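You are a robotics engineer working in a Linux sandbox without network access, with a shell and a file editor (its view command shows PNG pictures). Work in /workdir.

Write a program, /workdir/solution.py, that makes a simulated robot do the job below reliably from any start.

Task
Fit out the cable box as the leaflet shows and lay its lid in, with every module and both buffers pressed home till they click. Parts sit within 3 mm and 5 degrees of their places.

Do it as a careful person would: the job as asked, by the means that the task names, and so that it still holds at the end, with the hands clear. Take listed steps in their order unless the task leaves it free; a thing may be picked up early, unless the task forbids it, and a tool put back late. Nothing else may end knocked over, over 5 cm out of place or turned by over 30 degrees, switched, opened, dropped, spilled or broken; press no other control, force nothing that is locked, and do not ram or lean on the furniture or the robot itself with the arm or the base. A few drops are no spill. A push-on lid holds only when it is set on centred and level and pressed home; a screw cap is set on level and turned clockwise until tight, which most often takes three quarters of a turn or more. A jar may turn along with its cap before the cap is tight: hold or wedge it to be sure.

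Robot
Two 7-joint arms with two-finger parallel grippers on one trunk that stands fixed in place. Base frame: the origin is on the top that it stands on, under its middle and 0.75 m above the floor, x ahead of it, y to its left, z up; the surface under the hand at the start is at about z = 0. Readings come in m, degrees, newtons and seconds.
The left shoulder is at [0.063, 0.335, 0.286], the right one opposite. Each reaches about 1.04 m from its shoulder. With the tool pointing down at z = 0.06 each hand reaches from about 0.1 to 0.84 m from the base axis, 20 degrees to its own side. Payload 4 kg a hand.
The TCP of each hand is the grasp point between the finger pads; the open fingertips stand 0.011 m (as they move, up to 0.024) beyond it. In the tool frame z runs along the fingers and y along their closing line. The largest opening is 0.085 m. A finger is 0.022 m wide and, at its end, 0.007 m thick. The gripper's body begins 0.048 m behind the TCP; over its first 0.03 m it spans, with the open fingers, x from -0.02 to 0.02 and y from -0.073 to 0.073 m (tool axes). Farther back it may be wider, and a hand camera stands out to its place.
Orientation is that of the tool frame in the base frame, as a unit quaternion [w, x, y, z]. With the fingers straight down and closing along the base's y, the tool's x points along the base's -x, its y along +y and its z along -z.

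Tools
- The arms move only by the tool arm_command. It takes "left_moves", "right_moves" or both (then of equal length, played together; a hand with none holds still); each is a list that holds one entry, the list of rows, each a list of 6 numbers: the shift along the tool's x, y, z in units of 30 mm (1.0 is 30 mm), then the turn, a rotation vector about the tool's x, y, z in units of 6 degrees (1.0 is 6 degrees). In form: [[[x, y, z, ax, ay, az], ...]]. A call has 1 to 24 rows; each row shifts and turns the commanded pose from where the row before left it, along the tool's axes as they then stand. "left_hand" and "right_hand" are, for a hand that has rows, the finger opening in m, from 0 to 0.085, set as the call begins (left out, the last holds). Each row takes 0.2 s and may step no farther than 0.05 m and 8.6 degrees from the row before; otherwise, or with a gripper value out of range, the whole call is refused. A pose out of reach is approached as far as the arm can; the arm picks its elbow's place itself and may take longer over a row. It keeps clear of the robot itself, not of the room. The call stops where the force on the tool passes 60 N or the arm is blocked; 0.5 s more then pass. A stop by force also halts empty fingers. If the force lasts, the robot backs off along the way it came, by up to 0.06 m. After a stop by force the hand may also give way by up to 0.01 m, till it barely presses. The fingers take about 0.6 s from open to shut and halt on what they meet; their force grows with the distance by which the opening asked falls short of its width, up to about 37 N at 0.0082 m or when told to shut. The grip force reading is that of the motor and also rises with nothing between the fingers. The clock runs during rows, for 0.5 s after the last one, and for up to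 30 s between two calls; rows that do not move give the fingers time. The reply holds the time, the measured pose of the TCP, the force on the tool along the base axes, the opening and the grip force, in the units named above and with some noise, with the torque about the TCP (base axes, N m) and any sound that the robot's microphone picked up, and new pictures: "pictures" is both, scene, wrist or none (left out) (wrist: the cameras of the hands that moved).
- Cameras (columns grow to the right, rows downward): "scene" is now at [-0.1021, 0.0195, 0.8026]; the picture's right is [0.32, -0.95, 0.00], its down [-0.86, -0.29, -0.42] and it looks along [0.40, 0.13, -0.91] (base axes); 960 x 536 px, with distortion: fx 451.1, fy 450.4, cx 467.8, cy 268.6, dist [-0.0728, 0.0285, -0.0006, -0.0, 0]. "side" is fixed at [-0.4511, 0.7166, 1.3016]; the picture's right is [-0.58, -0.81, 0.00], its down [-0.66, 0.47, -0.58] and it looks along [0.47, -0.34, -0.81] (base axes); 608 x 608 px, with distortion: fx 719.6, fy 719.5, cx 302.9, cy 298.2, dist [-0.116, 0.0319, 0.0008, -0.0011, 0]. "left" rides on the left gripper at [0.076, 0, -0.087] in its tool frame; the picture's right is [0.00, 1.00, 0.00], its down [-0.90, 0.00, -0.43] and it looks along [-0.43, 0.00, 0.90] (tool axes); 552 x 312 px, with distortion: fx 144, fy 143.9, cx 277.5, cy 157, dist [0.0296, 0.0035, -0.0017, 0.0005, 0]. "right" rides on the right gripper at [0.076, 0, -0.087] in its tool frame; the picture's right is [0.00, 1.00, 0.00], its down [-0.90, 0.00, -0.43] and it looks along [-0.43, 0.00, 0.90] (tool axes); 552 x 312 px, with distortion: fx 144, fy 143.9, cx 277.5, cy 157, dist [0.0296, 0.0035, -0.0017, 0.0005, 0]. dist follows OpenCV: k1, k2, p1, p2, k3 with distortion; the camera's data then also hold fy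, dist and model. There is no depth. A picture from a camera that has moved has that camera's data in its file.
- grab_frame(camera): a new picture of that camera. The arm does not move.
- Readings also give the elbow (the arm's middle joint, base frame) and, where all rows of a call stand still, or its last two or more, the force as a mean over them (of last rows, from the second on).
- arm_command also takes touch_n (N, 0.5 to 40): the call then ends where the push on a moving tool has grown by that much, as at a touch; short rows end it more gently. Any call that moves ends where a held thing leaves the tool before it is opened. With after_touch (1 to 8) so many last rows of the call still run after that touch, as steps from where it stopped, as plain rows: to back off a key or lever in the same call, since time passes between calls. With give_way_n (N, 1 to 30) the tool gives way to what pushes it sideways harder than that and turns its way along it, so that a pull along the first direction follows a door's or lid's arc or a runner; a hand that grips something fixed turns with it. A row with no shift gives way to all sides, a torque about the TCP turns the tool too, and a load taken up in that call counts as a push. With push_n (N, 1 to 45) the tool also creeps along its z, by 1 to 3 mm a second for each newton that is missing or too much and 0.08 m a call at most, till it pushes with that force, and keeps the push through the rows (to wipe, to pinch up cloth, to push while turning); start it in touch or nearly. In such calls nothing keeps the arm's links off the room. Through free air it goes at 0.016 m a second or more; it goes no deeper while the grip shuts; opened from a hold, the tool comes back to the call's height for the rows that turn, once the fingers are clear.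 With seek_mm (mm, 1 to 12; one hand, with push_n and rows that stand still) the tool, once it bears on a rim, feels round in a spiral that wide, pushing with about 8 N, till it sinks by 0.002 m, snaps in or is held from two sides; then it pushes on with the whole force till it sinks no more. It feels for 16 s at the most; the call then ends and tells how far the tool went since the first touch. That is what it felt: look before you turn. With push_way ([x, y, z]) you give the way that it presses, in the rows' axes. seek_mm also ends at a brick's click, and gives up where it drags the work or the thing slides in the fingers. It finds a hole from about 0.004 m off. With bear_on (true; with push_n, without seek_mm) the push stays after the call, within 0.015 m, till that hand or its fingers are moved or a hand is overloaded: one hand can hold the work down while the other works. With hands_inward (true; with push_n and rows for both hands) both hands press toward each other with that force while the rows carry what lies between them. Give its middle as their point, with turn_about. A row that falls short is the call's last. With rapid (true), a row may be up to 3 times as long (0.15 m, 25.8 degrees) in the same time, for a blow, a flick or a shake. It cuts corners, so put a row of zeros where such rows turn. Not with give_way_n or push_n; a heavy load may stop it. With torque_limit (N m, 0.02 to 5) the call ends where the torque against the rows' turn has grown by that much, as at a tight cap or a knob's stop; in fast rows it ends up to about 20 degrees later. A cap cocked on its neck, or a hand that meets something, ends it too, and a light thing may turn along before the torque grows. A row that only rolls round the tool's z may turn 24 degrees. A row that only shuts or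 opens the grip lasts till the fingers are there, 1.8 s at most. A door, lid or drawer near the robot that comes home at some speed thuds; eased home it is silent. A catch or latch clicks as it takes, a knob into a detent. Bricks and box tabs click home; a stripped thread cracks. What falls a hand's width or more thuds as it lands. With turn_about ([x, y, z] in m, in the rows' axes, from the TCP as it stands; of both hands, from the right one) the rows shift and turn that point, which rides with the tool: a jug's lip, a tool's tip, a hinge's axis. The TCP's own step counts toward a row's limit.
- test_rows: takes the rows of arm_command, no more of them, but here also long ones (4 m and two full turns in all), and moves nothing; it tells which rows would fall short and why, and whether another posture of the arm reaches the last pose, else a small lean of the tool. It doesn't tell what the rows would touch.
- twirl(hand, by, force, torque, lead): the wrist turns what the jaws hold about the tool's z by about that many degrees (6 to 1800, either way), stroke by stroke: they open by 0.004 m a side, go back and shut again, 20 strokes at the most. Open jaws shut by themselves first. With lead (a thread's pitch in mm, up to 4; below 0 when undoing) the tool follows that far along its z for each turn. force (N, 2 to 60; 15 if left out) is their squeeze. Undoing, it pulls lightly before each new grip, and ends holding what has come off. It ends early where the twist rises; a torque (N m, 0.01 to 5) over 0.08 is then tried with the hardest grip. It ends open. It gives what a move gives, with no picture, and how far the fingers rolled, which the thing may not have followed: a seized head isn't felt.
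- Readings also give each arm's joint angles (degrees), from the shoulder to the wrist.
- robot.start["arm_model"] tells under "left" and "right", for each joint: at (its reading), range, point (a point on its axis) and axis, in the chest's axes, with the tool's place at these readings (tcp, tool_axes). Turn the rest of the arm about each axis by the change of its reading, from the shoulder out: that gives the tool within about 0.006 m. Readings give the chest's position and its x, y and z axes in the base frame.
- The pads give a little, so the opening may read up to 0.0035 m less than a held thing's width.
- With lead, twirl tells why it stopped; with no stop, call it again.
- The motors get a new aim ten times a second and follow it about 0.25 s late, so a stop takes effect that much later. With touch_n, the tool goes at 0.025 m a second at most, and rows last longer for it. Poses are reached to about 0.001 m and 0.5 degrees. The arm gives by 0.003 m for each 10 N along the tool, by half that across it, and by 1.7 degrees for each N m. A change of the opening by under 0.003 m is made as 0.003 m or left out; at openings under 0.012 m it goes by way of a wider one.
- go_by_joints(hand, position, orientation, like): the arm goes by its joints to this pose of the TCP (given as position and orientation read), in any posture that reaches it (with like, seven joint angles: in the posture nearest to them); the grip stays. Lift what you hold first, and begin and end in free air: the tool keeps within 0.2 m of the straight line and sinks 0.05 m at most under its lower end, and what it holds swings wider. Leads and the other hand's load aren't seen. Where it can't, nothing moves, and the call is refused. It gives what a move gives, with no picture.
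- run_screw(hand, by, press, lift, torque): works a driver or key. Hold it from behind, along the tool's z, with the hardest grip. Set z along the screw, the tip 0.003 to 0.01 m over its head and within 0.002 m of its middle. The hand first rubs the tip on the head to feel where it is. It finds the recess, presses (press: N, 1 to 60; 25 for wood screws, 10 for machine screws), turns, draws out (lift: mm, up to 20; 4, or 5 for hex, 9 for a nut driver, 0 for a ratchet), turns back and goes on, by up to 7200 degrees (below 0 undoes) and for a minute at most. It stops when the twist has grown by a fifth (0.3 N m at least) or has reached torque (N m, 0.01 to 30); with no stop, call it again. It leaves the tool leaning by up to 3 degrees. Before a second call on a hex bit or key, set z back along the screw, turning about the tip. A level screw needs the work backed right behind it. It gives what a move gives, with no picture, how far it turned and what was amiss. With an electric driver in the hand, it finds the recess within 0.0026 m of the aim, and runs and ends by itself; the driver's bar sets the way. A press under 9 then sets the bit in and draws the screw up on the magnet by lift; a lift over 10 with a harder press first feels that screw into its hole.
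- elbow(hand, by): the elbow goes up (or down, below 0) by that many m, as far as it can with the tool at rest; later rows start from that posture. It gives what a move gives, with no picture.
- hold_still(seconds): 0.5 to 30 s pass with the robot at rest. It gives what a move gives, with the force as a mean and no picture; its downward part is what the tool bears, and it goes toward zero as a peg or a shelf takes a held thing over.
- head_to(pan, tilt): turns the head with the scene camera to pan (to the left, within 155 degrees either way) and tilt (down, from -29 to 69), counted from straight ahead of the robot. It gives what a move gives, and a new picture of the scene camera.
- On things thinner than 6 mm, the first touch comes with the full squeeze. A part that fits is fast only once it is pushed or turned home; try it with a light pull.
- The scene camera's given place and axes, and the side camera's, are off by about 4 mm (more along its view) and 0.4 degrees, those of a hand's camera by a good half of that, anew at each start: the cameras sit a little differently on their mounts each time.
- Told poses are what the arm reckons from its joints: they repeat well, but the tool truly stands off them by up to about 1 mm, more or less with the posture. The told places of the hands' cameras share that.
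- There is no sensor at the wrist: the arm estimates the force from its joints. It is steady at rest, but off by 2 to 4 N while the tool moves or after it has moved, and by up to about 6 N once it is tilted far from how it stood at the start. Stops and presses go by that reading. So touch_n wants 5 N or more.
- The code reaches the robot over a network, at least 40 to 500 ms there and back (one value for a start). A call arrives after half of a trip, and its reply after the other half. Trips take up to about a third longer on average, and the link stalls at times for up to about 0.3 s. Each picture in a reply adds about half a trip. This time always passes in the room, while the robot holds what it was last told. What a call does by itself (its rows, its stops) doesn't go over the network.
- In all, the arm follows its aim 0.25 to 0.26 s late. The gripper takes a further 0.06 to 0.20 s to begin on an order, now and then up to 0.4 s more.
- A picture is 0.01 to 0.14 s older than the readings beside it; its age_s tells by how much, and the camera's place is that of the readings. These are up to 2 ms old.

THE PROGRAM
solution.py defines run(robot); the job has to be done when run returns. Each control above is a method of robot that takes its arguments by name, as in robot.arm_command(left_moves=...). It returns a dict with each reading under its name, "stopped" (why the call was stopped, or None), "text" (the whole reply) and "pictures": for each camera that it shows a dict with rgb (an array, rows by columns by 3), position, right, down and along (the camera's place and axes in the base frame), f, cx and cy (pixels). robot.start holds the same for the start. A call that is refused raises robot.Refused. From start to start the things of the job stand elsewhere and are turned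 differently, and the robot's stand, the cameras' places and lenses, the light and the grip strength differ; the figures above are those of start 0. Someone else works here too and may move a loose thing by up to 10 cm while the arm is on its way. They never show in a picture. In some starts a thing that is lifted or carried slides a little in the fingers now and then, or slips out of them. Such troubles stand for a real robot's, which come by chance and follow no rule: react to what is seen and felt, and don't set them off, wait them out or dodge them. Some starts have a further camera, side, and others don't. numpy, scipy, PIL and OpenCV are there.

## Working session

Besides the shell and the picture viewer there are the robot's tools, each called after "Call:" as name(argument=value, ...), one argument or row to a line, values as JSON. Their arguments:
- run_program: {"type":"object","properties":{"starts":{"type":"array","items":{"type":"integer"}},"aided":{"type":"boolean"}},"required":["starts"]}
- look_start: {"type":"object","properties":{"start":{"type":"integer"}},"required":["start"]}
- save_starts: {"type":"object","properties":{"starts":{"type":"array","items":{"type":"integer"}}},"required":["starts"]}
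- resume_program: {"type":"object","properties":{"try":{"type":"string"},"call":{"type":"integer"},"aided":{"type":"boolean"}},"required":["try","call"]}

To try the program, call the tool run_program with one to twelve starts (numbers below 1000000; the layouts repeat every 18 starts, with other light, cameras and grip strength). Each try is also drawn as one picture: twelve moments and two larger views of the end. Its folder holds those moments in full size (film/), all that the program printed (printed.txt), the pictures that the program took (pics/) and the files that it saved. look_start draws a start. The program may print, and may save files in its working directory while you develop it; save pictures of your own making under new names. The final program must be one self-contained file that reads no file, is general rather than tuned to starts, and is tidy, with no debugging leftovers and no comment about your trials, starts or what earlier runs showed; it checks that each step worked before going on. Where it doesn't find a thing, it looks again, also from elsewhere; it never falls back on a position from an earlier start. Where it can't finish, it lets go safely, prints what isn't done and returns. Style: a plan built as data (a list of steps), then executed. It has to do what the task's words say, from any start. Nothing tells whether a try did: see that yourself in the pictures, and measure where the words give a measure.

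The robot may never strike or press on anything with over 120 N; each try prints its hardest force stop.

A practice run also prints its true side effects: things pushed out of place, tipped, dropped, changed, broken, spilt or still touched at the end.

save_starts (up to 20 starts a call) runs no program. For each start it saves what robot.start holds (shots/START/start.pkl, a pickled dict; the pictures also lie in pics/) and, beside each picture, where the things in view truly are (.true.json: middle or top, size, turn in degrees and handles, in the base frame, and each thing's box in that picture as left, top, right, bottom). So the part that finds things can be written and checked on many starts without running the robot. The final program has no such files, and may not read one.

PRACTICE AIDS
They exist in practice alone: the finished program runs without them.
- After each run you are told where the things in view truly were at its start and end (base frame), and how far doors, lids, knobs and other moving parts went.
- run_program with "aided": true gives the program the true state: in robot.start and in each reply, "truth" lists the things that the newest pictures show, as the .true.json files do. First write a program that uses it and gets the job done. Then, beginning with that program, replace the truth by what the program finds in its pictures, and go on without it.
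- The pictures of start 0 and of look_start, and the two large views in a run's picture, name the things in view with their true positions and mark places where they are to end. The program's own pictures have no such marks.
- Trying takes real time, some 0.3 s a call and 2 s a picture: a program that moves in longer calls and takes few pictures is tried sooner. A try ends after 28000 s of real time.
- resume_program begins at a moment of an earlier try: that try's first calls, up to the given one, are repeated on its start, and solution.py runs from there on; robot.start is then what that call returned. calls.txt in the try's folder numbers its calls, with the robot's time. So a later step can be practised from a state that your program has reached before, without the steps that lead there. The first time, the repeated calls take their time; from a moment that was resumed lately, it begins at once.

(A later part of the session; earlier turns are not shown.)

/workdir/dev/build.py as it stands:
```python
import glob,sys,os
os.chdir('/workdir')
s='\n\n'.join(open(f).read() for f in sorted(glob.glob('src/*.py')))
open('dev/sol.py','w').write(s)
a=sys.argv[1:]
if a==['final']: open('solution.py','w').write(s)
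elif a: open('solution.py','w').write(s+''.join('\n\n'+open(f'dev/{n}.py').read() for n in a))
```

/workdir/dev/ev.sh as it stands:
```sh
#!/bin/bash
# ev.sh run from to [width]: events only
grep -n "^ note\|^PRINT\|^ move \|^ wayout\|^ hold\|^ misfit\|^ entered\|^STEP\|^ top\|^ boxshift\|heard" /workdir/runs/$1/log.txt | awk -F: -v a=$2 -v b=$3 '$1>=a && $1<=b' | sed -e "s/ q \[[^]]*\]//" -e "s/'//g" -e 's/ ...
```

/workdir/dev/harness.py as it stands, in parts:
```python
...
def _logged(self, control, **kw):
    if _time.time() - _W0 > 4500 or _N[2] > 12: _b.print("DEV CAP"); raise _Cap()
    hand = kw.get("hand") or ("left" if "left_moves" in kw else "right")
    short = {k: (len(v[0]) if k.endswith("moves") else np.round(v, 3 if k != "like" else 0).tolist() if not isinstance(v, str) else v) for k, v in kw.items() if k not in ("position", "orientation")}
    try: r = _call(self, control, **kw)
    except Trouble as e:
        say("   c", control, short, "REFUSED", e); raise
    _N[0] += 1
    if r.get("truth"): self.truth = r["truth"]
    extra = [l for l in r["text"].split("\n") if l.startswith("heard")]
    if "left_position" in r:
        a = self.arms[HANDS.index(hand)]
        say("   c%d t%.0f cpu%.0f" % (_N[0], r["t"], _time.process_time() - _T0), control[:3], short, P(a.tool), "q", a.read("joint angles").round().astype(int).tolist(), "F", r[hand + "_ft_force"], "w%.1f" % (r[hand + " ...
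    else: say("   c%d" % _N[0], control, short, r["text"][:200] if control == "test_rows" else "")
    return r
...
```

Call:
run_program(
  starts=[144,147,149,150,151,152,153,154,155,156,157,158],
)

```text
start 144: the program ran to its end; ended at 1423 s after 604 calls; force stops 0; side effects: none; picture: runs/050_start144/film.png
truly, at the start (base frame, m): cable box middle [0.196, 0.121, 0.029], turned -90.0 degrees; cord grommet middle [0.369, 0.63, 0.015], turned 25.0 degrees; cord grommet middle [-0.009, 0.312, 0.015], turned 19.0 degrees; flap frame middle [0.349, 0.359, 0.011], turned -89.0 degrees; flap lid middle [0.366, -0.049, 0.009], turned -89.0 degrees; switch module middle [0.166, -0.104, 0.016], turned 101.0 degrees; socket module middle [0.267, -0.087, 0.016], turned -129.0 degrees; socket module middle [0.189, -0.295, 0.016], turned 66.0 degrees; charger module middle [0.144, -0.212, 0.016], turned -127.0 degrees; data module middle [0.048, 0.156, 0.016], turned 176.0 degrees; lid buffer middle [0.183, 0.325, 0.006], turned 153.0 degrees; lid buffer middle [0.101, 0.149, 0.006], turned -175.0 degrees; cable box leaflet middle [0.544, 0.168, 0.132], turned -87.0 degrees; buffer holder middle [0.222, 0.426, 0.006], turned -89.0 degrees
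truly, at the end (base frame, m): cable box middle [0.196, 0.123, 0.029], turned -91.0 degrees; cord grommet middle [0.194, -0.036, 0.043], turned -91.0 degrees; cord grommet middle [0.197, 0.281, 0.043], turned -90.0 degrees; flap frame middle [0.196, 0.123, 0.054], turned -91.0 degrees; flap lid middle [0.206, 0.124, 0.07], turned -91.0 degrees; switch module middle [0.209, 0.232, 0.024], turned 89.0 degrees; socket module middle [0.208, 0.177, 0.024], turned -91.0 degrees; socket module middle [0.208, 0.122, 0.025], turned -91.0 degrees; charger module middle [0.207, 0.067, 0.024], turned 90.0 degrees; data module middle [0.207, 0.012, 0.025], turned 89.0 degrees; lid buffer middle [0.163, 0.253, 0.052], turned -39.0 degrees; lid buffer middle [0.16, -0.007, 0.052], turned 30.0 degrees
Done: click the switch into bay 1.
Done: click a socket into bay 2.
Done: click a socket into bay 3.
Done: click the charger into bay 4.
Done: click the data module into bay 5.
Done: slide a grommet into the left notch.
Done: slide a grommet into the right notch.
Done: set the frame on the box.
Done: click a buffer into the left hole.
Done: click a buffer into the right hole.
Done: lay the lid into the frame.

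start 147: the program ran to its end; ended at 1923 s after 706 calls; force stops 0; side effects: none; picture: runs/050_start147/film.png
truly, at the start (base frame, m): cable box middle [0.203, -0.135, 0.02], turned -46.0 degrees; cord grommet middle [0.065, -0.226, 0.006], turned -147.0 degrees; cord grommet middle [0.01, -0.113, 0.006], turned -96.0 degrees; flap frame middle [0.223, 0.108, 0.002], turned -54.0 degrees; flap lid middle [0.437, -0.167, 0.0], turned -50.0 degrees; switch module middle [0.409, -0.421, 0.007], turned 176.0 degrees; socket module middle [0.338, -0.322, 0.007], turned -164.0 degrees; socket module middle [0.217, -0.474, 0.007], turned 23.0 degrees; charger module middle [0.135, -0.264, 0.007], turned -134.0 degrees; data module middle [0.189, -0.352, 0.007], turned -54.0 degrees; lid buffer middle [-0.029, 0.13, -0.003], turned 168.0 degrees; lid buffer middle [-0.058, 0.201, -0.003], turned -157.0 degrees; cable box leaflet middle [0.479, 0.105, 0.123], turned -50.0 degrees
truly, at the end (base frame, m): cable box middle [0.217, -0.153, 0.02], turned -47.0 degrees; cord grommet middle [0.325, -0.269, 0.034], turned -47.0 degrees; flap frame middle [0.217, -0.153, 0.045], turned -47.0 degrees; flap lid middle [0.225, -0.147, 0.061], turned 133.0 degrees; lid buffer middle [0.102, -0.083, 0.043], turned 13.0 degrees; lid buffer middle [0.281, -0.272, 0.043], turned -166.0 degrees
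Done: click the switch into bay 1.
Done: click a socket into bay 2.
Done: click a socket into bay 3.
Done: click the charger into bay 4.
Done: click the data module into bay 5.
Done: slide a grommet into the left notch.
Done: slide a grommet into the right notch.
Done: set the frame on the box.
Done: click a buffer into the left hole.
While trying to click a buffer into the right hole: the buffer slipped out of the fingers.
Done: click a buffer into the right hole.
While trying to lay the lid into the frame: the lid slipped out of the fingers.
Done: lay the lid into the frame.

start 149: the program ran to its end; ended at 5333 s after 1706 calls; force stops 0; side effects: none; picture: runs/050_start149/film.png
truly, at the start (base frame, m): cable box middle [0.29, -0.154, 0.022], turned -51.0 degrees; cord grommet middle [-0.114, 0.155, 0.008], turned 59.0 degrees; cord grommet middle [-0.182, 0.0, 0.008], turned 10.0 degrees; flap frame middle [0.288, 0.089, 0.004], turned -50.0 degrees; flap lid middle [0.507, -0.202, 0.002], turned -51.0 degrees; switch module middle [0.42, -0.457, 0.01], turned 147.0 degrees; socket module middle [0.546, -0.535, 0.01], turned 98.0 degrees; socket module middle [0.19, -0.324, 0.01], turned -11.0 degrees; charger module middle [0.521, -0.426, 0.01], turned -177.0 degrees; data module middle [0.19, -0.223, 0.01], turned -57.0 degrees; lid buffer middle [0.104, -0.097, 0.0], turned 91.0 degrees; lid buffer middle [0.046, -0.091, 0.0], turned 128.0 degrees; cable box leaflet middle [0.552, 0.065, 0.126], turned -49.0 degrees; buffer holder middle [0.147, 0.064, 0.011], turned -50.0 degrees
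truly, at the end (base frame, m): cable box middle [0.286, -0.152, 0.022], turned -53.0 degrees; cord grommet middle [0.192, -0.025, 0.036], turned 127.0 degrees; cord grommet middle [0.38, -0.279, 0.036], turned -53.0 degrees; flap frame middle [0.286, -0.152, 0.047], turned -53.0 degrees; flap lid middle [0.507, -0.202, 0.002], turned -51.0 degrees; switch module middle [0.23, -0.057, 0.018], turned -54.0 degrees; socket module middle [0.295, -0.145, 0.018], turned -53.0 degrees; socket module middle [0.263, -0.101, 0.018], turned -53.0 degrees; charger module middle [0.328, -0.189, 0.018], turned 127.0 degrees; data module middle [0.361, -0.233, 0.018], turned -53.0 degrees; lid buffer middle [0.18, -0.068, 0.045], turned 17.0 degrees
Done: click the switch into bay 1.
Done: click a socket into bay 2.
Done: click a socket into bay 3.
Done: click the charger into bay 4.
Done: click the data module into bay 5.
Done: slide a grommet into the left notch.
Done: slide a grommet into the right notch.
Done: set the frame on the box.
Done: click a buffer into the left hole.
While trying to click a buffer into the right hole: the left arm would fall short.
While trying to click a buffer into the right hole: the left arm would fall short.
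While trying to click a buffer into the right hole: the left arm would fall short.
While trying to click a buffer into the right hole: the buffer is not to be found.
While trying to click a buffer into the right hole: the buffer is not to be found.
While trying to click a buffer into the right hole: the buffer is not to be found.
While trying to click a buffer into the right hole: the buffer is not to be found.
Stopped: the buffer is not in its seat.
Not done: click a buffer into the right hole.
Not done: lay the lid into the frame.

start 150: the program ran to its end; ended at 1572 s after 686 calls; force stops 0; side effects: none; picture: runs/050_start150/film.png
truly, at the start (base frame, m): cable box middle [0.249, -0.17, 0.02], turned -42.0 degrees; cord grommet middle [-0.193, 0.083, 0.006], turned 141.0 degrees; cord grommet middle [-0.092, -0.244, 0.006], turned -44.0 degrees; flap frame middle [0.206, 0.084, 0.002], turned -41.0 degrees; flap lid middle [0.453, -0.18, 0.0], turned -43.0 degrees; switch module middle [0.555, -0.484, 0.008], turned 50.0 degrees; socket module middle [0.224, -0.361, 0.008], turned -97.0 degrees; socket module middle [0.312, -0.441, 0.008], turned 91.0 degrees; charger module middle [0.45, -0.365, 0.008], turned 162.0 degrees; data module middle [0.472, -0.537, 0.008], turned 54.0 degrees; lid buffer middle [-0.017, -0.097, -0.003], turned 38.0 degrees; lid buffer middle [0.075, -0.223, -0.003], turned -172.0 degrees; cable box leaflet middle [0.496, 0.086, 0.123], turned -42.0 degrees
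truly, at the end (base frame, m): cable box middle [0.249, -0.17, 0.02], turned -42.0 degrees; cord grommet middle [0.366, -0.277, 0.034], turned 138.0 degrees; flap frame middle [0.249, -0.17, 0.045], turned -42.0 degrees; flap lid middle [0.256, -0.163, 0.061], turned -42.0 degrees; switch module middle [0.176, -0.087, 0.016], turned 138.0 degrees; socket module middle [0.216, -0.124, 0.016], turned -42.0 degrees; socket module middle [0.257, -0.161, 0.016], turned 138.0 degrees; charger module middle [0.298, -0.198, 0.016], turned 138.0 degrees; lid buffer middle [0.322, -0.283, 0.043], turned -56.0 degrees; lid buffer middle [0.129, -0.108, 0.043], turned 10.0 degrees
Done: click the switch into bay 1.
Done: click a socket into bay 2.
Done: click a socket into bay 3.
Done: click the charger into bay 4.
Done: click the data module into bay 5.
Done: slide a grommet into the left notch.
Done: slide a grommet into the right notch.
Done: set the frame on the box.
Done: click a buffer into the left hole.
While trying to click a buffer into the right hole: the buffer slipped out of the fingers.
While trying to click a buffer into the right hole: the buffer slipped out of the fingers.
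Done: click a buffer into the right hole.
Done: lay the lid into the frame.

start 151: the program ran to its end; ended at 1455 s after 599 calls; force stops 1, the hardest at 60 N; side effects: none; picture: runs/050_start151/film.png
truly, at the start (base frame, m): cable box middle [0.239, -0.14, 0.027], turned -47.0 degrees; cord grommet middle [0.147, 0.342, 0.013], turned -137.0 degrees; cord grommet middle [-0.013, 0.15, 0.013], turned -166.0 degrees; flap frame middle [0.204, 0.136, 0.009], turned -45.0 degrees; flap lid middle [0.472, -0.154, 0.007], turned -53.0 degrees; switch module middle [0.444, -0.443, 0.015], turned -37.0 degrees; socket module middle [0.31, -0.354, 0.015], turned -148.0 degrees; socket module middle [0.415, -0.344, 0.015], turned -173.0 degrees; charger module middle [0.329, -0.504, 0.015], turned -20.0 degrees; data module middle [0.166, -0.277, 0.015], turned 81.0 degrees; lid buffer middle [0.089, 0.018, 0.004], turned -10.0 degrees; lid buffer middle [0.139, -0.195, 0.004], turned 70.0 degrees; cable box leaflet middle [0.506, 0.106, 0.131], turned -47.0 degrees
truly, at the end (base frame, m): cable box middle [0.238, -0.14, 0.027], turned -47.0 degrees; cord grommet middle [0.346, -0.257, 0.041], turned -47.0 degrees; flap frame middle [0.239, -0.14, 0.052], turned -47.0 degrees; flap lid middle [0.246, -0.133, 0.068], turned -47.0 degrees; switch module middle [0.172, -0.052, 0.023], turned 133.0 degrees; lid buffer middle [0.125, -0.069, 0.05], turned 41.0 degrees; lid buffer middle [0.301, -0.26, 0.05], turned 78.0 degrees
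Done: click the switch into bay 1.
Done: click a socket into bay 2.
Done: click a socket into bay 3.
Done: click the charger into bay 4.
Done: click the data module into bay 5.
Done: slide a grommet into the left notch.
Done: slide a grommet into the right notch.
Done: set the frame on the box.
While trying to click a buffer into the left hole: the fingers did not come down on the table.
Done: click a buffer into the left hole.
Done: click a buffer into the right hole.
Done: lay the lid into the frame.

start 152: the program ran to its end; ended at 1478 s after 707 calls; force stops 0; side effects: none; picture: runs/050_start152/film.png
truly, at the start (base frame, m): 
truly, at the end (base frame, m): cable box middle [0.29, -0.132, 0.025], turned -88.0 degrees; cord grommet middle [0.286, 0.026, 0.039], turned -88.0 degrees; cord grommet middle [0.294, -0.29, 0.039], turned 91.0 degrees; flap frame middle [0.291, -0.132, 0.05], turned -88.0 degrees; flap lid middle [0.302, -0.131, 0.066], turned 92.0 degrees; charger module middle [0.304, -0.187, 0.021], turned 91.0 degrees; data module middle [0.305, -0.242, 0.021], turned -89.0 degrees
Done: click the switch into bay 1.
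Done: click a socket into bay 2.
Done: click a socket into bay 3.
Done: click the charger into bay 4.
While trying to click the data module into bay 5: the data module slipped out of the fingers.
While trying to click the data module into bay 5: the data module slipped out of the fingers.
Done: click the data module into bay 5.
Done: slide a grommet into the left notch.
Done: slide a grommet into the right notch.
Done: set the frame on the box.
Done: click a buffer into the left hole.
Done: click a buffer into the right hole.
Done: lay the lid into the frame.

start 153: the program ran to its end; ended at 1533 s after 624 calls; force stops 0; side effects: none; picture: runs/050_start153/film.png
truly, at the start (base frame, m): cable box middle [0.152, 0.066, 0.022], turned 97.0 degrees; cord grommet middle [-0.005, 0.098, 0.008], turned 108.0 degrees; cord grommet middle [0.13, 0.448, 0.008], turned -9.0 degrees; flap frame middle [0.439, 0.27, 0.004], turned -87.0 degrees; flap lid middle [0.447, -0.102, 0.002], turned -70.0 degrees; switch module middle [0.325, -0.338, 0.009], turned 139.0 degrees; socket module middle [0.479, -0.328, 0.009], turned 72.0 degrees; socket module middle [0.224, -0.199, 0.009], turned -176.0 degrees; charger module middle [0.143, -0.244, 0.009], turned 62.0 degrees; data module middle [0.288, -0.101, 0.009], turned 146.0 degrees; lid buffer middle [0.164, 0.31, -0.001], turned -163.0 degrees; lid buffer middle [0.284, 0.376, 0.001], turned 48.0 degrees; cable box leaflet middle [0.647, 0.086, 0.125], turned -86.0 degrees; buffer holder middle [0.253, 0.365, -0.001], turned -58.0 degrees
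truly, at the end (base frame, m): cable box middle [0.156, 0.044, 0.022], turned 95.0 degrees; cord grommet middle [0.142, 0.201, 0.036], turned -85.0 degrees; flap frame middle [0.156, 0.043, 0.047], turned 95.0 degrees; flap lid middle [0.145, 0.041, 0.063], turned -85.0 degrees; switch module middle [0.154, -0.067, 0.017], turned -85.0 degrees; socket module middle [0.144, 0.043, 0.018], turned 95.0 degrees; socket module middle [0.149, -0.012, 0.017], turned 95.0 degrees; charger module middle [0.139, 0.097, 0.017], turned -85.0 degrees; data module middle [0.135, 0.152, 0.018], turned -85.0 degrees; lid buffer middle [0.201, -0.083, 0.044], turned 158.0 degrees; lid buffer middle [0.179, 0.176, 0.045], turned 50.0 degrees
Done: click the switch into bay 1.
Done: click a socket into bay 2.
Done: click a socket into bay 3.
Done: click the charger into bay 4.
Done: click the data module into bay 5.
Done: slide a grommet into the left notch.
Done: slide a grommet into the right notch.
Done: set the frame on the box.
Done: click a buffer into the left hole.
Done: click a buffer into the right hole.
While trying to lay the lid into the frame: no hand can press on the frame.
Done: lay the lid into the frame.

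start 154: the program ran to its end; ended at 1219 s after 557 calls; force stops 0; side effects: none; picture: runs/050_start154/film.png
truly, at the start (base frame, m): cable box middle [0.265, -0.202, 0.019], turned -39.0 degrees; cord grommet middle [0.023, -0.254, 0.005], turned -16.0 degrees; cord grommet middle [0.212, -0.353, 0.005], turned -155.0 degrees; flap frame middle [0.207, 0.084, 0.001], turned -41.0 degrees; flap lid middle [0.476, -0.183, -0.001], turned -47.0 degrees; switch module middle [0.301, -0.436, 0.007], turned -135.0 degrees; socket module middle [0.431, -0.334, 0.007], turned -135.0 degrees; socket module middle [0.407, -0.481, 0.007], turned -36.0 degrees; charger module middle [0.255, -0.492, 0.007], turned -42.0 degrees; data module middle [0.61, -0.422, 0.007], turned 42.0 degrees; lid buffer middle [0.109, -0.057, -0.003], turned 119.0 degrees; lid buffer middle [0.162, -0.279, -0.003], turned -26.0 degrees; cable box leaflet middle [0.464, 0.108, 0.123], turned -42.0 degrees
truly, at the end (base frame, m): cable box middle [0.265, -0.202, 0.019], turned -39.0 degrees; cord grommet middle [0.142, -0.101, 0.033], turned -40.0 degrees; cord grommet middle [0.387, -0.303, 0.033], turned 141.0 degrees; flap frame middle [0.265, -0.202, 0.044], turned -39.0 degrees; flap lid middle [0.273, -0.195, 0.06], turned -39.0 degrees; data module middle [0.357, -0.263, 0.015], turned -40.0 degrees
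Done: click the switch into bay 1.
Done: click a socket into bay 2.
Done: click a socket into bay 3.
Done: click the charger into bay 4.
Done: click the data module into bay 5.
Done: slide a grommet into the left notch.
Done: slide a grommet into the right notch.
Done: set the frame on the box.
Done: click a buffer into the left hole.
Done: click a buffer into the right hole.
Done: lay the lid into the frame.

start 155: the program ran to its end; ended at 1366 s after 576 calls; force stops 0; side effects: none; picture: runs/050_start155/film.png
truly, at the start (base frame, m): cable box middle [0.257, -0.128, 0.02], turned -56.0 degrees; cord grommet middle [0.155, 0.372, 0.006], turned 43.0 degrees; cord grommet middle [0.094, 0.062, 0.006], turned 58.0 degrees; flap frame middle [0.291, 0.103, 0.002], turned -50.0 degrees; flap lid middle [0.522, -0.169, 0.0], turned -52.0 degrees; switch module middle [0.607, -0.387, 0.008], turned 132.0 degrees; socket module middle [0.376, -0.317, 0.008], turned -31.0 degrees; socket module middle [0.337, -0.562, 0.008], turned -8.0 degrees; charger module middle [0.203, -0.337, 0.008], turned -64.0 degrees; data module middle [0.36, -0.44, 0.008], turned 10.0 degrees; lid buffer middle [0.057, -0.185, -0.002], turned -126.0 degrees; lid buffer middle [0.041, 0.081, -0.002], turned -118.0 degrees; cable box leaflet middle [0.522, 0.126, 0.124], turned -49.0 degrees; buffer holder middle [0.15, 0.078, 0.009], turned -50.0 degrees
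truly, at the end (base frame, m): cable box middle [0.257, -0.128, 0.02], turned -56.0 degrees; cord grommet middle [0.168, 0.003, 0.034], turned 124.0 degrees; flap frame middle [0.257, -0.128, 0.045], turned -56.0 degrees; flap lid middle [0.266, -0.123, 0.061], turned -56.0 degrees; lid buffer middle [0.156, -0.04, 0.043], turned 13.0 degrees; lid buffer middle [0.301, -0.256, 0.043], turned 145.0 degrees
Done: click the switch into bay 1.
Done: click a socket into bay 2.
Done: click a socket into bay 3.
Done: click the charger into bay 4.
Done: click the data module into bay 5.
Done: slide a grommet into the left notch.
While trying to slide a grommet into the right notch: the right arm would fall short.
Done: slide a grommet into the right notch.
Done: set the frame on the box.
Done: click a buffer into the left hole.
Done: click a buffer into the right hole.
Done: lay the lid into the frame.

start 156: the program ran to its end; ended at 4101 s after 1465 calls; force stops 0; side effects: none; picture: runs/050_start156/film.png
truly, at the start (base frame, m): cable box middle [0.3, -0.291, 0.022], turned 38.0 degrees; cord grommet middle [-0.158, 0.15, 0.008], turned 80.0 degrees; cord grommet middle [0.252, -0.101, 0.008], turned 4.0 degrees; flap frame middle [0.222, 0.09, 0.004], turned -37.0 degrees; flap lid middle [0.581, -0.171, 0.002], turned -44.0 degrees; switch module middle [0.528, -0.606, 0.01], turned 118.0 degrees; socket module middle [0.492, -0.309, 0.01], turned -143.0 degrees; socket module middle [0.427, -0.412, 0.01], turned 102.0 degrees; charger module middle [0.404, -0.53, 0.01], turned -82.0 degrees; data module middle [0.606, -0.401, 0.01], turned -26.0 degrees; lid buffer middle [-0.036, -0.07, -0.001], turned -122.0 degrees;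 lid buffer middle [0.079, -0.245, -0.001], turned 91.0 degrees; cable box leaflet middle [0.516, 0.119, 0.126], turned -39.0 degrees
truly, at the end (base frame, m): cable box middle [0.3, -0.29, 0.022], turned 38.0 degrees; cord grommet middle [0.426, -0.193, 0.036], turned -142.0 degrees; flap frame middle [0.301, -0.29, 0.047], turned 38.0 degrees; flap lid middle [0.294, -0.282, 0.063], turned 38.0 degrees; lid buffer middle [0.425, -0.238, 0.045], turned 143.0 degrees; lid buffer middle [0.219, -0.398, 0.045], turned -16.0 degrees
Done: click the switch into bay 1.
Done: click a socket into bay 2.
Done: click a socket into bay 3.
While trying to click the charger into bay 4: the charger slipped out of the fingers.
Done: click the charger into bay 4.
Done: click the data module into bay 5.
Done: slide a grommet into the left notch.
Done: slide a grommet into the right notch.
Done: set the frame on the box.
While trying to click a buffer into the left hole: the buffer is not to be found.
While trying to click a buffer into the left hole: the buffer is not to be found.
While trying to click a buffer into the left hole: the buffer is not to be found.
Done: click a buffer into the left hole.
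Done: click a buffer into the right hole.
While trying to lay the lid into the frame: the fingers did not close on the lid as they should.
While trying to lay the lid into the frame: the lid slipped out of the fingers.
Done: lay the lid into the frame.

start 157: the program ran to its end; ended at 1333 s after 636 calls; force stops 0; side effects: none; picture: runs/050_start157/film.png
truly, at the start (base frame, m): cable box middle [0.416, -0.233, 0.027], turned -95.0 degrees; cord grommet middle [-0.067, -0.25, 0.013], turned -93.0 degrees; cord grommet middle [0.017, -0.118, 0.013], turned 56.0 degrees; flap frame middle [0.267, 0.095, 0.009], turned -8.0 degrees; flap lid middle [0.678, 0.064, 0.007], turned -5.0 degrees; switch module middle [0.667, -0.309, 0.015], turned 12.0 degrees; socket module middle [0.768, -0.177, 0.015], turned 163.0 degrees; socket module middle [0.616, -0.094, 0.015], turned 29.0 degrees; charger module middle [0.887, -0.097, 0.015], turned 78.0 degrees; data module middle [0.726, -0.099, 0.015], turned -9.0 degrees; lid buffer middle [0.266, -0.275, 0.005], turned 71.0 degrees; lid buffer middle [0.102, -0.113, 0.005], turned 124.0 degrees; cable box leaflet middle [0.484, 0.267, 0.131], turned -8.0 degrees
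truly, at the end (base frame, m): cable box middle [0.486, -0.29, 0.027], turned -96.0 degrees; flap frame middle [0.486, -0.291, 0.052], turned -96.0 degrees; flap lid middle [0.496, -0.293, 0.068], turned -96.0 degrees; lid buffer middle [0.464, -0.158, 0.05], turned -35.0 degrees; lid buffer middle [0.437, -0.417, 0.05], turned 31.0 degrees
While trying to click the switch into bay 1: the box is not where it was.
Done: click the switch into bay 1.
Done: click a socket into bay 2.
Done: click a socket into bay 3.
Done: click the charger into bay 4.
Done: click the data module into bay 5.
Done: slide a grommet into the left notch.
Done: slide a grommet into the right notch.
Done: set the frame on the box.
Done: click a buffer into the left hole.
Done: click a buffer into the right hole.
Done: lay the lid into the frame.

start 158: the program ran to its end; ended at 1978 s after 729 calls; force stops 0; side effects: none; picture: runs/050_start158/film.png
truly, at the start (base frame, m): cable box middle [0.179, 0.135, 0.028], turned 84.0 degrees; cord grommet middle [0.286, 0.419, 0.014], turned -28.0 degrees; cord grommet middle [0.223, 0.398, 0.014], turned -83.0 degrees; flap frame middle [0.465, 0.356, 0.01], turned -96.0 degrees; flap lid middle [0.414, -0.092, 0.008], turned 92.0 degrees; switch module middle [0.255, -0.16, 0.015], turned 126.0 degrees; socket module middle [0.177, -0.103, 0.015], turned -112.0 degrees; socket module middle [0.206, -0.263, 0.015], turned 175.0 degrees; charger module middle [0.209, -0.355, 0.015], turned 155.0 degrees; data module middle [0.056, -0.146, 0.015], turned 20.0 degrees; lid buffer middle [0.302, 0.502, 0.005], turned -149.0 degrees; lid buffer middle [0.153, 0.366, 0.005], turned 85.0 degrees; buffer holder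 middle [0.338, 0.37, 0.005], turned -97.0 degrees; cable box leaflet middle [0.624, 0.074, 0.131], turned -97.0 degrees
truly, at the end (base frame, m): cable box middle [0.179, 0.135, 0.028], turned 84.0 degrees; cord grommet middle [0.195, 0.292, 0.042], turned -96.0 degrees; cord grommet middle [0.162, -0.023, 0.042], turned -96.0 degrees; flap frame middle [0.465, 0.356, 0.01], turned -96.0 degrees; flap lid middle [0.392, -0.091, 0.008], turned 94.0 degrees; switch module middle [0.156, 0.026, 0.024], turned 84.0 degrees; socket module middle [0.161, 0.081, 0.024], turned -96.0 degrees; socket module middle [0.167, 0.136, 0.024], turned 84.0 degrees; charger module middle [0.173, 0.191, 0.023], turned -96.0 degrees; data module middle [0.178, 0.245, 0.024], turned -96.0 degrees; lid buffer middle [0.302, 0.502, 0.005], turned -149.0 degrees; lid buffer middle [0.153, 0.366, 0.005], turned 85.0 degrees
Done: click the switch into bay 1.
Done: click a socket into bay 2.
Done: click a socket into bay 3.
Done: click the charger into bay 4.
Done: click the data module into bay 5.
Done: slide a grommet into the left notch.
While trying to slide a grommet into the right notch: the grommet slipped out of the fingers.
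While trying to slide a grommet into the right notch: the grommet slipped out of the fingers.
While trying to slide a grommet into the right notch: the fingers did not close on the grommet as they should.
While trying to slide a grommet into the right notch: the fingers did not close on the grommet as they should.
While trying to slide a grommet into the right notch: the fingers did not close on the grommet as they should.
While trying to slide a grommet into the right notch: the fingers did not close on the grommet as they should.
While trying to slide a grommet into the right notch: the fingers did not close on the grommet as they should.
While trying to slide a grommet into the right notch: the fingers did not close on the grommet as they should.
While trying to slide a grommet into the right notch: the fingers did not close on the grommet as they should.
While trying to slide a grommet into the right notch: the fingers met something on their way round the grommet.
While trying to slide a grommet into the right notch: the fingers met something on their way round the grommet.
Stopped: the grommet is not in its seat.
Not done: slide a grommet into the right notch.
Not done: set the frame on the box.
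Not done: click a buffer into the left hole.
Not done: click a buffer into the right hole.
Not done: lay the lid into the frame.
```

```bash
cd /workdir; ls runs/050_start158 runs/050_start158/pics | head -12; tail -3 runs/050_start158/calls.txt | cut -c1-300; grep -n "hand\b\|_hand" runs/050_start158/calls.txt | sed -n '1,3p' | cut -c1-250; cat dev/x_stock.py
```

```text
runs/050_start158:
calls.txt
film
film.png
pics
printed.txt
solution.py

runs/050_start158/pics:
000_left.json
000_left.png
000_right.json
725 1973.4 s arm_command
726 1975.7 s go_by_joints
727 1978.0 s go_by_joints
def run(robot):
    bench = Bench([BOX,FRAME,LID,SWITCH,CHARGER,HOLDER,SOCKET,SOCKET,GROMMET,GROMMET,DATA,BUFFER,BUFFER]); body = Body(robot, bench); f = Fitter(body)
    f.prepare()
    _pickle.dump(([(x.kind.name,x.place if x.found else None) for x in bench.things],dict(bench.mounts),bench.height,bench.leaflet),open('stock.pkl','wb'))
    for t in bench.known():
        if t.shape is MODULE:
            say("close", t.kind.name); close_views(body, t.middle, t.shape.radius, body.blinds([t]))
    print("missing", [t.kind.name for t in bench.things if not t.found], "h", bench.height)
```

View /workdir/runs/050_start149/film.png

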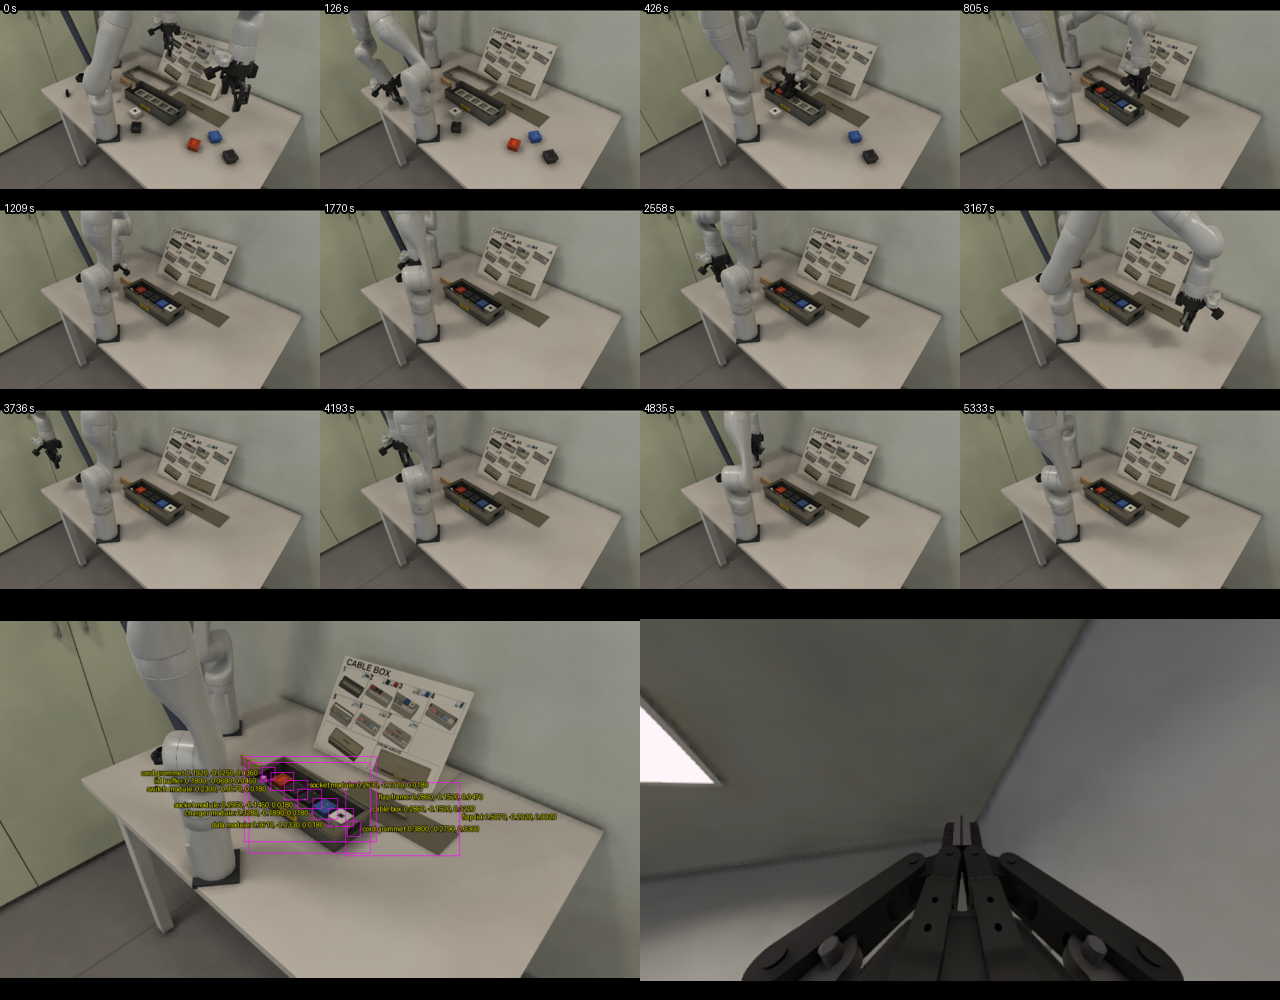

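```bash
cd /workdir && cp solution.py dev/final050.py && python dev/build.py harness && sed -i 's/> 4500 or _N\[2\] > 12/> 3600 or _N[2] > 5/' solution.py
```

```text
(no output)
```

Call:
run_program(
  starts=[149,156,158],
)

```text
start 149: the program ran to its end; ended at 1184 s after 556 calls; force stops 0; side effects: none; picture: runs/051_start149/film.png
truly, at the start (base frame, m): cable box middle [0.29, -0.154, 0.022], turned -51.0 degrees; cord grommet middle [-0.114, 0.155, 0.008], turned 59.0 degrees; cord grommet middle [-0.182, 0.0, 0.008], turned 10.0 degrees; flap frame middle [0.288, 0.089, 0.004], turned -50.0 degrees; flap lid middle [0.507, -0.202, 0.002], turned -51.0 degrees; switch module middle [0.42, -0.457, 0.01], turned 147.0 degrees; socket module middle [0.546, -0.535, 0.01], turned 98.0 degrees; socket module middle [0.19, -0.324, 0.01], turned -11.0 degrees; charger module middle [0.521, -0.426, 0.01], turned -177.0 degrees; data module middle [0.19, -0.223, 0.01], turned -57.0 degrees; lid buffer middle [0.104, -0.097, 0.0], turned 91.0 degrees; lid buffer middle [0.046, -0.091, 0.0], turned 128.0 degrees; cable box leaflet middle [0.552, 0.065, 0.126], turned -49.0 degrees; buffer holder middle [0.147, 0.064, 0.011], turned -50.0 degrees
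truly, at the end (base frame, m): cable box middle [0.291, -0.155, 0.022], turned -51.0 degrees; cord grommet middle [0.191, -0.033, 0.036], turned 129.0 degrees; cord grommet middle [0.39, -0.278, 0.036], turned -51.0 degrees; flap frame middle [0.29, -0.156, 0.047], turned -51.0 degrees; flap lid middle [0.298, -0.151, 0.063], turned -51.0 degrees; switch module middle [0.231, -0.063, 0.018], turned -51.0 degrees; lid buffer middle [0.181, -0.077, 0.045], turned -2.0 degrees; lid buffer middle [0.345, -0.279, 0.045], turned 77.0 degrees
Done: lay the lid into the frame.

start 156: the program ran to its end; ended at 1817 s after 821 calls; force stops 0; side effects: none; picture: runs/051_start156/film.png
truly, at the start (base frame, m): cable box middle [0.3, -0.291, 0.022], turned 38.0 degrees; cord grommet middle [-0.158, 0.15, 0.008], turned 80.0 degrees; cord grommet middle [0.252, -0.101, 0.008], turned 4.0 degrees; flap frame middle [0.222, 0.09, 0.004], turned -37.0 degrees; flap lid middle [0.581, -0.171, 0.002], turned -44.0 degrees; switch module middle [0.528, -0.606, 0.01], turned 118.0 degrees; socket module middle [0.492, -0.309, 0.01], turned -143.0 degrees; socket module middle [0.427, -0.412, 0.01], turned 102.0 degrees; charger module middle [0.404, -0.53, 0.01], turned -82.0 degrees; data module middle [0.606, -0.401, 0.01], turned -26.0 degrees; lid buffer middle [-0.036, -0.07, -0.001], turned -122.0 degrees; lid buffer middle [0.079, -0.245, -0.001], turned 91.0 degrees; cable box leaflet middle [0.516, 0.119, 0.126], turned -39.0 degrees
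truly, at the end (base frame, m): cable box middle [0.299, -0.29, 0.022], turned 38.0 degrees; cord grommet middle [0.424, -0.192, 0.036], turned -142.0 degrees; flap frame middle [0.299, -0.29, 0.047], turned 38.0 degrees; flap lid middle [0.293, -0.283, 0.063], turned 38.0 degrees; lid buffer middle [0.423, -0.237, 0.045], turned 144.0 degrees; lid buffer middle [0.219, -0.398, 0.045], turned 3.0 degrees
the charger slipped out of the fingers.
the buffer slipped out of the fingers.
the buffer slipped out of the fingers.
Done: lay the lid into the frame.

start 158: the program ran to its end; ended at 1751 s after 893 calls; force stops 0; side effects: none; picture: runs/051_start158/film.png
truly, at the start (base frame, m): cable box middle [0.179, 0.135, 0.028], turned 84.0 degrees; cord grommet middle [0.286, 0.419, 0.014], turned -28.0 degrees; cord grommet middle [0.223, 0.398, 0.014], turned -83.0 degrees; flap frame middle [0.465, 0.356, 0.01], turned -96.0 degrees; flap lid middle [0.414, -0.092, 0.008], turned 92.0 degrees; switch module middle [0.255, -0.16, 0.015], turned 126.0 degrees; socket module middle [0.177, -0.103, 0.015], turned -112.0 degrees; socket module middle [0.206, -0.263, 0.015], turned 175.0 degrees; charger module middle [0.209, -0.355, 0.015], turned 155.0 degrees; data module middle [0.056, -0.146, 0.015], turned 20.0 degrees; lid buffer middle [0.302, 0.502, 0.005], turned -149.0 degrees; lid buffer middle [0.153, 0.366, 0.005], turned 85.0 degrees; buffer holder middle [0.338, 0.37, 0.005], turned -97.0 degrees; cable box leaflet middle [0.624, 0.074, 0.131], turned -97.0 degrees
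truly, at the end (base frame, m): cable box middle [0.164, 0.136, 0.028], turned 81.0 degrees; cord grommet middle [0.189, 0.293, 0.042], turned 81.0 degrees; cord grommet middle [0.139, -0.02, 0.042], turned -99.0 degrees; flap frame middle [0.164, 0.137, 0.053], turned 81.0 degrees; flap lid middle [0.164, 0.172, 0.071], turned 79.0 degrees; switch module middle [0.135, 0.03, 0.023], turned 81.0 degrees; data module middle [0.17, 0.247, 0.024], turned -99.0 degrees; lid buffer middle [0.22, 0.259, 0.051], turned -152.0 degrees; lid buffer middle [0.178, 0.003, 0.051], turned 132.0 degrees; cable box leaflet middle [0.624, 0.074, 0.131], turned -97.0 degrees; buffer holder middle [0.338, 0.37, 0.005], turned -97.0 degrees
the fingers did not close on the charger as they should.
no hand can get at the seat of the lid.
no hand can get at the seat of the lid.
no hand can get at the seat of the lid.
no hand can get at the seat of the lid.
no hand can get at the seat of the lid.
DEV CAP
```

```bash
cd /workdir; grep -n "STEP" runs/051_start158/log.txt | tail -4; grep -n "^ note box" runs/051_start158/log.txt | awk '{print $1,$4,$5,$9}' | tr '\n' ' ' | cut -c1-1200; echo; n=$(grep -n "STEP set the frame" runs/051_start158/log.txt | cut -d: -f1); dev/ev.sh 051_start158 $n 2000 135 | head -90
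```

```text
598:STEP set the frame on the box call 379
668:STEP click a buffer into the left hole call 419
771:STEP click a buffer into the right hole call 495
872:STEP lay the lid into the frame call 569
59: (181.8 133.5 84.2 60: (157.8 135.9 -95.9 61: (181.6 129.5 -95.8 62: (181.8 133.5 84.2 135: (178.2 134.7 84.2 141: (178.3 135.2 84.2 155: (178.1 135.0 84.1 188: (178.3 134.7 84.0 194: (178.7 134.6 84.1 210: (178.3 134.7 84.0 243: (178.1 134.9 84.0 249: (178.3 135.3 84.0 263: (178.0 135.1 84.0 359: (178.3 134.9 84.1 391: (178.5 134.1 84.1 397: (178.5 133.8 84.1 411: (178.5 134.4 84.1 448: (178.2 135.7 84.1 454: (178.5 135.8 84.1 467: (178.0 135.7 84.1 498: (177.8 134.4 84.0 504: (177.6 134.0 84.1 516: (177.7 134.4 84.0 566: (178.1 135.0 84.2 572: (177.9 134.7 84.1 584: (178.3 134.9 84.2 638: (178.3 135.0 83.9 648: (178.2 135.0 84.0 665: (178.1 135.0 84.1 

598:STEP set the frame on the box call 379
605: note frame (464.3 356.0 -1.2 -96.0 0.0) sup 0.81 n805 score 0.59 ok
606: move frame left SEAT take 0.9 (525.5 352.1 26.5 -96.0 15.0) op38 give 1.3 (117.2 138.5 69.5 84.2 15.0) op38 0.2s
615: note frame (465.0 355.3 -1.2 -96.1 0.0) sup 0.75 n295 ok
626: note frame (465.0 356.1 65.8 -96.0 1.0) sup 0.85 n297 ok
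627: hold [0.2 0.6 0.3] [ 0.6 -0.3 -0.2]
636: note frame (177.5 134.7 122.3 84.3 0.4) sup 0.77 n715 ok
637: hold [ 0.5 -0.   0.1] [-0.3 -0.2  0.1]
638: note box (178.3 135.0 -1.2 83.9 0.0) sup 0.76 n338 ok
646: note frame (178.7 134.7 63.0 84.0 0.3) sup 0.80 n677 ok
647: hold [0.6 0.5 0.3] [-0.1 -0.2  0. ]
648: note box (178.2 135.0 -1.2 84.0 0.0) sup 0.76 n336 ok
653: entered True [0.2 0.3 0.7]
657: misfit frame aside 0.3 high 0.7 askew 0.3
664: note frame (177.7 134.7 41.8 84.1 0.0) sup 0.88 n891 score 0.68 ok
665: note box (178.1 135.0 -1.2 84.1 0.0) sup 0.72 n253 ok
666: misfit frame aside 0.5 high 0.0 askew 0.0
667:PRINT Done: set the frame on the box.
668:STEP click a buffer into the left hole call 419
684: note buffer (152.0 357.3 5.2 88.0 90.0) sup 0.55 n0 score 0.50 ok
685: move buffer left via (331.8 158.6 5.2 -90.0 90.0) take 2.7 (152.8 379.9 24.4 -92.0 45.0) op32 give 2.3 (331.8 135.9 24.4 90.0 45.0
691: note buffer (151.8 356.2 5.2 85.2 90.0) sup 0.49 n0 score 0.66 ok
715: note buffer (330.0 156.8 5.2 -85.9 90.0) sup 0.73 n0 score 0.81 ok
716: move buffer right SEAT take 2.2 (332.1 126.9 21.5 -85.9 60.0) op32 give 1.5 (186.3 11.7 71.8 -35.9 30.0) op20 3.0s
725: note buffer (330.6 156.8 5.2 -88.3 90.0) sup 0.85 n0 score 1.01 ok
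742: note buffer (175.3 19.9 105.0 -216.2 0.1) sup 0.69 n15 ok
743: hold [-0.1  0.3 -0. ] [-0.  0.  0.]
744: note frame (178.0 134.0 41.8 84.2 0.0) sup 0.85 n349 ok
748: note buffer (199.9 0.9 54.1 -215.6 0.1) sup 0.65 n15 ok
749: hold [-0.1  0.3 -0. ] [-0.  0.  0.]
750: note frame (178.7 133.4 41.8 84.1 0.0) sup 0.87 n335 ok
761:   c491 t1038 (186.5 10.8 71.7 -36.0 30.4) F [2.5, -0.1, 1.9] w12.6 [heard: snap]
762: entered True [ 0.8  0.3 -0.4]
766: misfit buffer aside 0.9 high -0.4 askew 0.4
769: note frame (177.8 133.9 41.8 84.2 0.0) sup 0.85 n355 ok
770:PRINT Done: click a buffer into the left hole.
771:STEP click a buffer into the right hole call 495
784: note buffer (310.0 506.2 5.2 -150.6 90.0) sup 0.74 n0 score 0.90 ok
785: move buffer left via (407.3 228.3 5.2 -135.0 90.0) take 0.4 (299.5 500.3 24.8 -150.6 0.0) op32 give 0.3 (398.8 219.8 24.8 -135.0 0
791: note buffer (309.9 506.5 5.2 -148.2 90.0) sup 0.75 n0 score 0.78 ok
815: note buffer (407.1 228.4 5.2 -134.0 90.0) sup 0.73 n0 score 0.90 ok
816: move buffer right SEAT take 2.2 (386.3 206.8 21.5 -134.0 60.0) op32 give 1.6 (210.9 253.0 71.8 24.2 30.0) op20 3.1s
827: note buffer (406.5 228.6 5.2 -134.0 90.0) sup 0.88 n0 score 1.08 ok
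842: note buffer (198.7 247.1 105.4 -155.6 0.2) sup 0.65 n15 ok
843: hold [0.  0.1 0. ] [-0. -0.  0.]
844: note frame (178.2 133.8 41.8 84.2 0.0) sup 0.86 n346 ok
848: note buffer (226.1 259.5 54.0 -156.1 0.1) sup 0.57 n18 ok
849: hold [-0.1 -0.2 -0. ] [ 0. -0. -0.]
850: note frame (178.0 134.2 41.8 84.0 0.0) sup 0.83 n385 ok
862:   c565 t1186 (211.4 253.0 72.1 24.2 30.8) F [3.8, 0.5, 1.7] w12.6 [heard: snap]
863: entered True [-0.  -0.9 -0.2]
867: misfit buffer aside 0.7 high -0.2 askew 0.8
870: note frame (178.3 134.1 41.8 84.2 0.0) sup 0.86 n343 ok
871:PRINT Done: click a buffer into the right hole.
872:STEP lay the lid into the frame call 569
879: note lid (413.5 -92.5 -1.2 -87.6 0.0) sup 0.64 n363 score 0.55 ok
880: move lid right SEAT take 0.8 (413.5 -92.5 31.4 -87.6 0.0) op27 give 0.6 (168.4 135.1 92.4 -95.8 0.0) op27 0.3s
886: note lid (413.9 -92.8 -1.2 -87.7 0.0) sup 0.60 n145 ok
901: note lid (168.0 135.4 130.4 84.1 0.5) sup 0.91 n305 ok
902: hold [ 0.3 -0.1 -0. ] [0.3 0.1 0. ]
903: note frame (177.6 134.3 41.8 84.2 0.0) sup 0.88 n352 ok
911: note lid (168.1 135.4 69.2 84.1 0.6) sup 0.82 n292 ok
912: hold [ 0.1  0.1 -0.1] [0.1 0.3 0. ]
913: note frame (178.0 134.3 41.8 84.1 0.0) sup 0.87 n480 ok
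919: entered True [0.9 0.1 0.3]
923: misfit lid aside 0.8 high 0.3 askew 0.4
930: note lid (166.8 127.2 59.8 84.2 0.0) sup 0.77 n309 score 0.58 ok
931: note frame (177.5 134.9 41.8 84.1 0.0) sup 0.82 n531 ok
932: misfit lid aside 8.7 high 0.0 askew 0.1
933: move lid right SEAT take 0.6 (166.8 127.2 92.4 -95.8 0.0) op27 give 0.6 (167.6 135.9 92.4 -95.9 0.0) op27 0.3s
939: note lid (166.8 127.2 59.8 84.1 0.0) sup 0.82 n144 ok
954: note lid (168.0 143.9 131.0 84.2 0.7) sup 0.90 n305 ok
955: hold [ 7.6 -0.2 -0.1] [ 0.6  0.  -0.1]
956: note frame (177.5 135.0 41.8 84.2 0.0) sup 0.89 n346 ok
964: note lid (167.8 130.2 70.0 84.1 0.3) sup 0.74 n291 ok
965: hold [ 1.7  0.  -0.1] [ 0.6  0.1 -0.1]
966: note frame (178.0 135.0 41.8 84.1 0.0) sup 0.87 n457 ok
975: entered True [-0.3 -4.   1.1]
979: misfit lid aside 4.0 high 1.1 askew 0.7
986: note lid (170.3 123.1 62.1 84.7 1.4) sup 0.81 n295 score 0.61 ok
987: note frame (174.8 133.7 41.8 82.9 0.0) sup 0.81 n501 ok
988: misfit lid aside 13.2 high 2.3 askew 2.3
989: move lid right SEAT take 0.7 (170.4 122.3 94.7 -95.3 1.4) op27 give 0.6 (164.9 134.9 92.4 -97.1 0.0) op27 0.3s
995: note lid (170.5 123.1 62.1 84.7 1.4) sup 0.79 n146 ok
1010: note lid (165.3 136.1 130.0 -97.2 0.5) sup 0.79 n308 ok
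1011: hold [ 1.7 -0.2 -0. ] [ 0.2 -0.6 -0.1]
1012: note frame (174.8 133.3 41.8 83.0 0.0) sup 0.87 n349 ok
1020: note lid (164.5 133.9 69.9 -96.8 0.3) sup 0.73 n286 ok
1021: hold [ 1.4 -0.1  0.1] [ 0.3 -0.5 -0. ]
1022: note frame (175.1 133.0 41.8 82.9 0.0) sup 0.86 n476 ok
```

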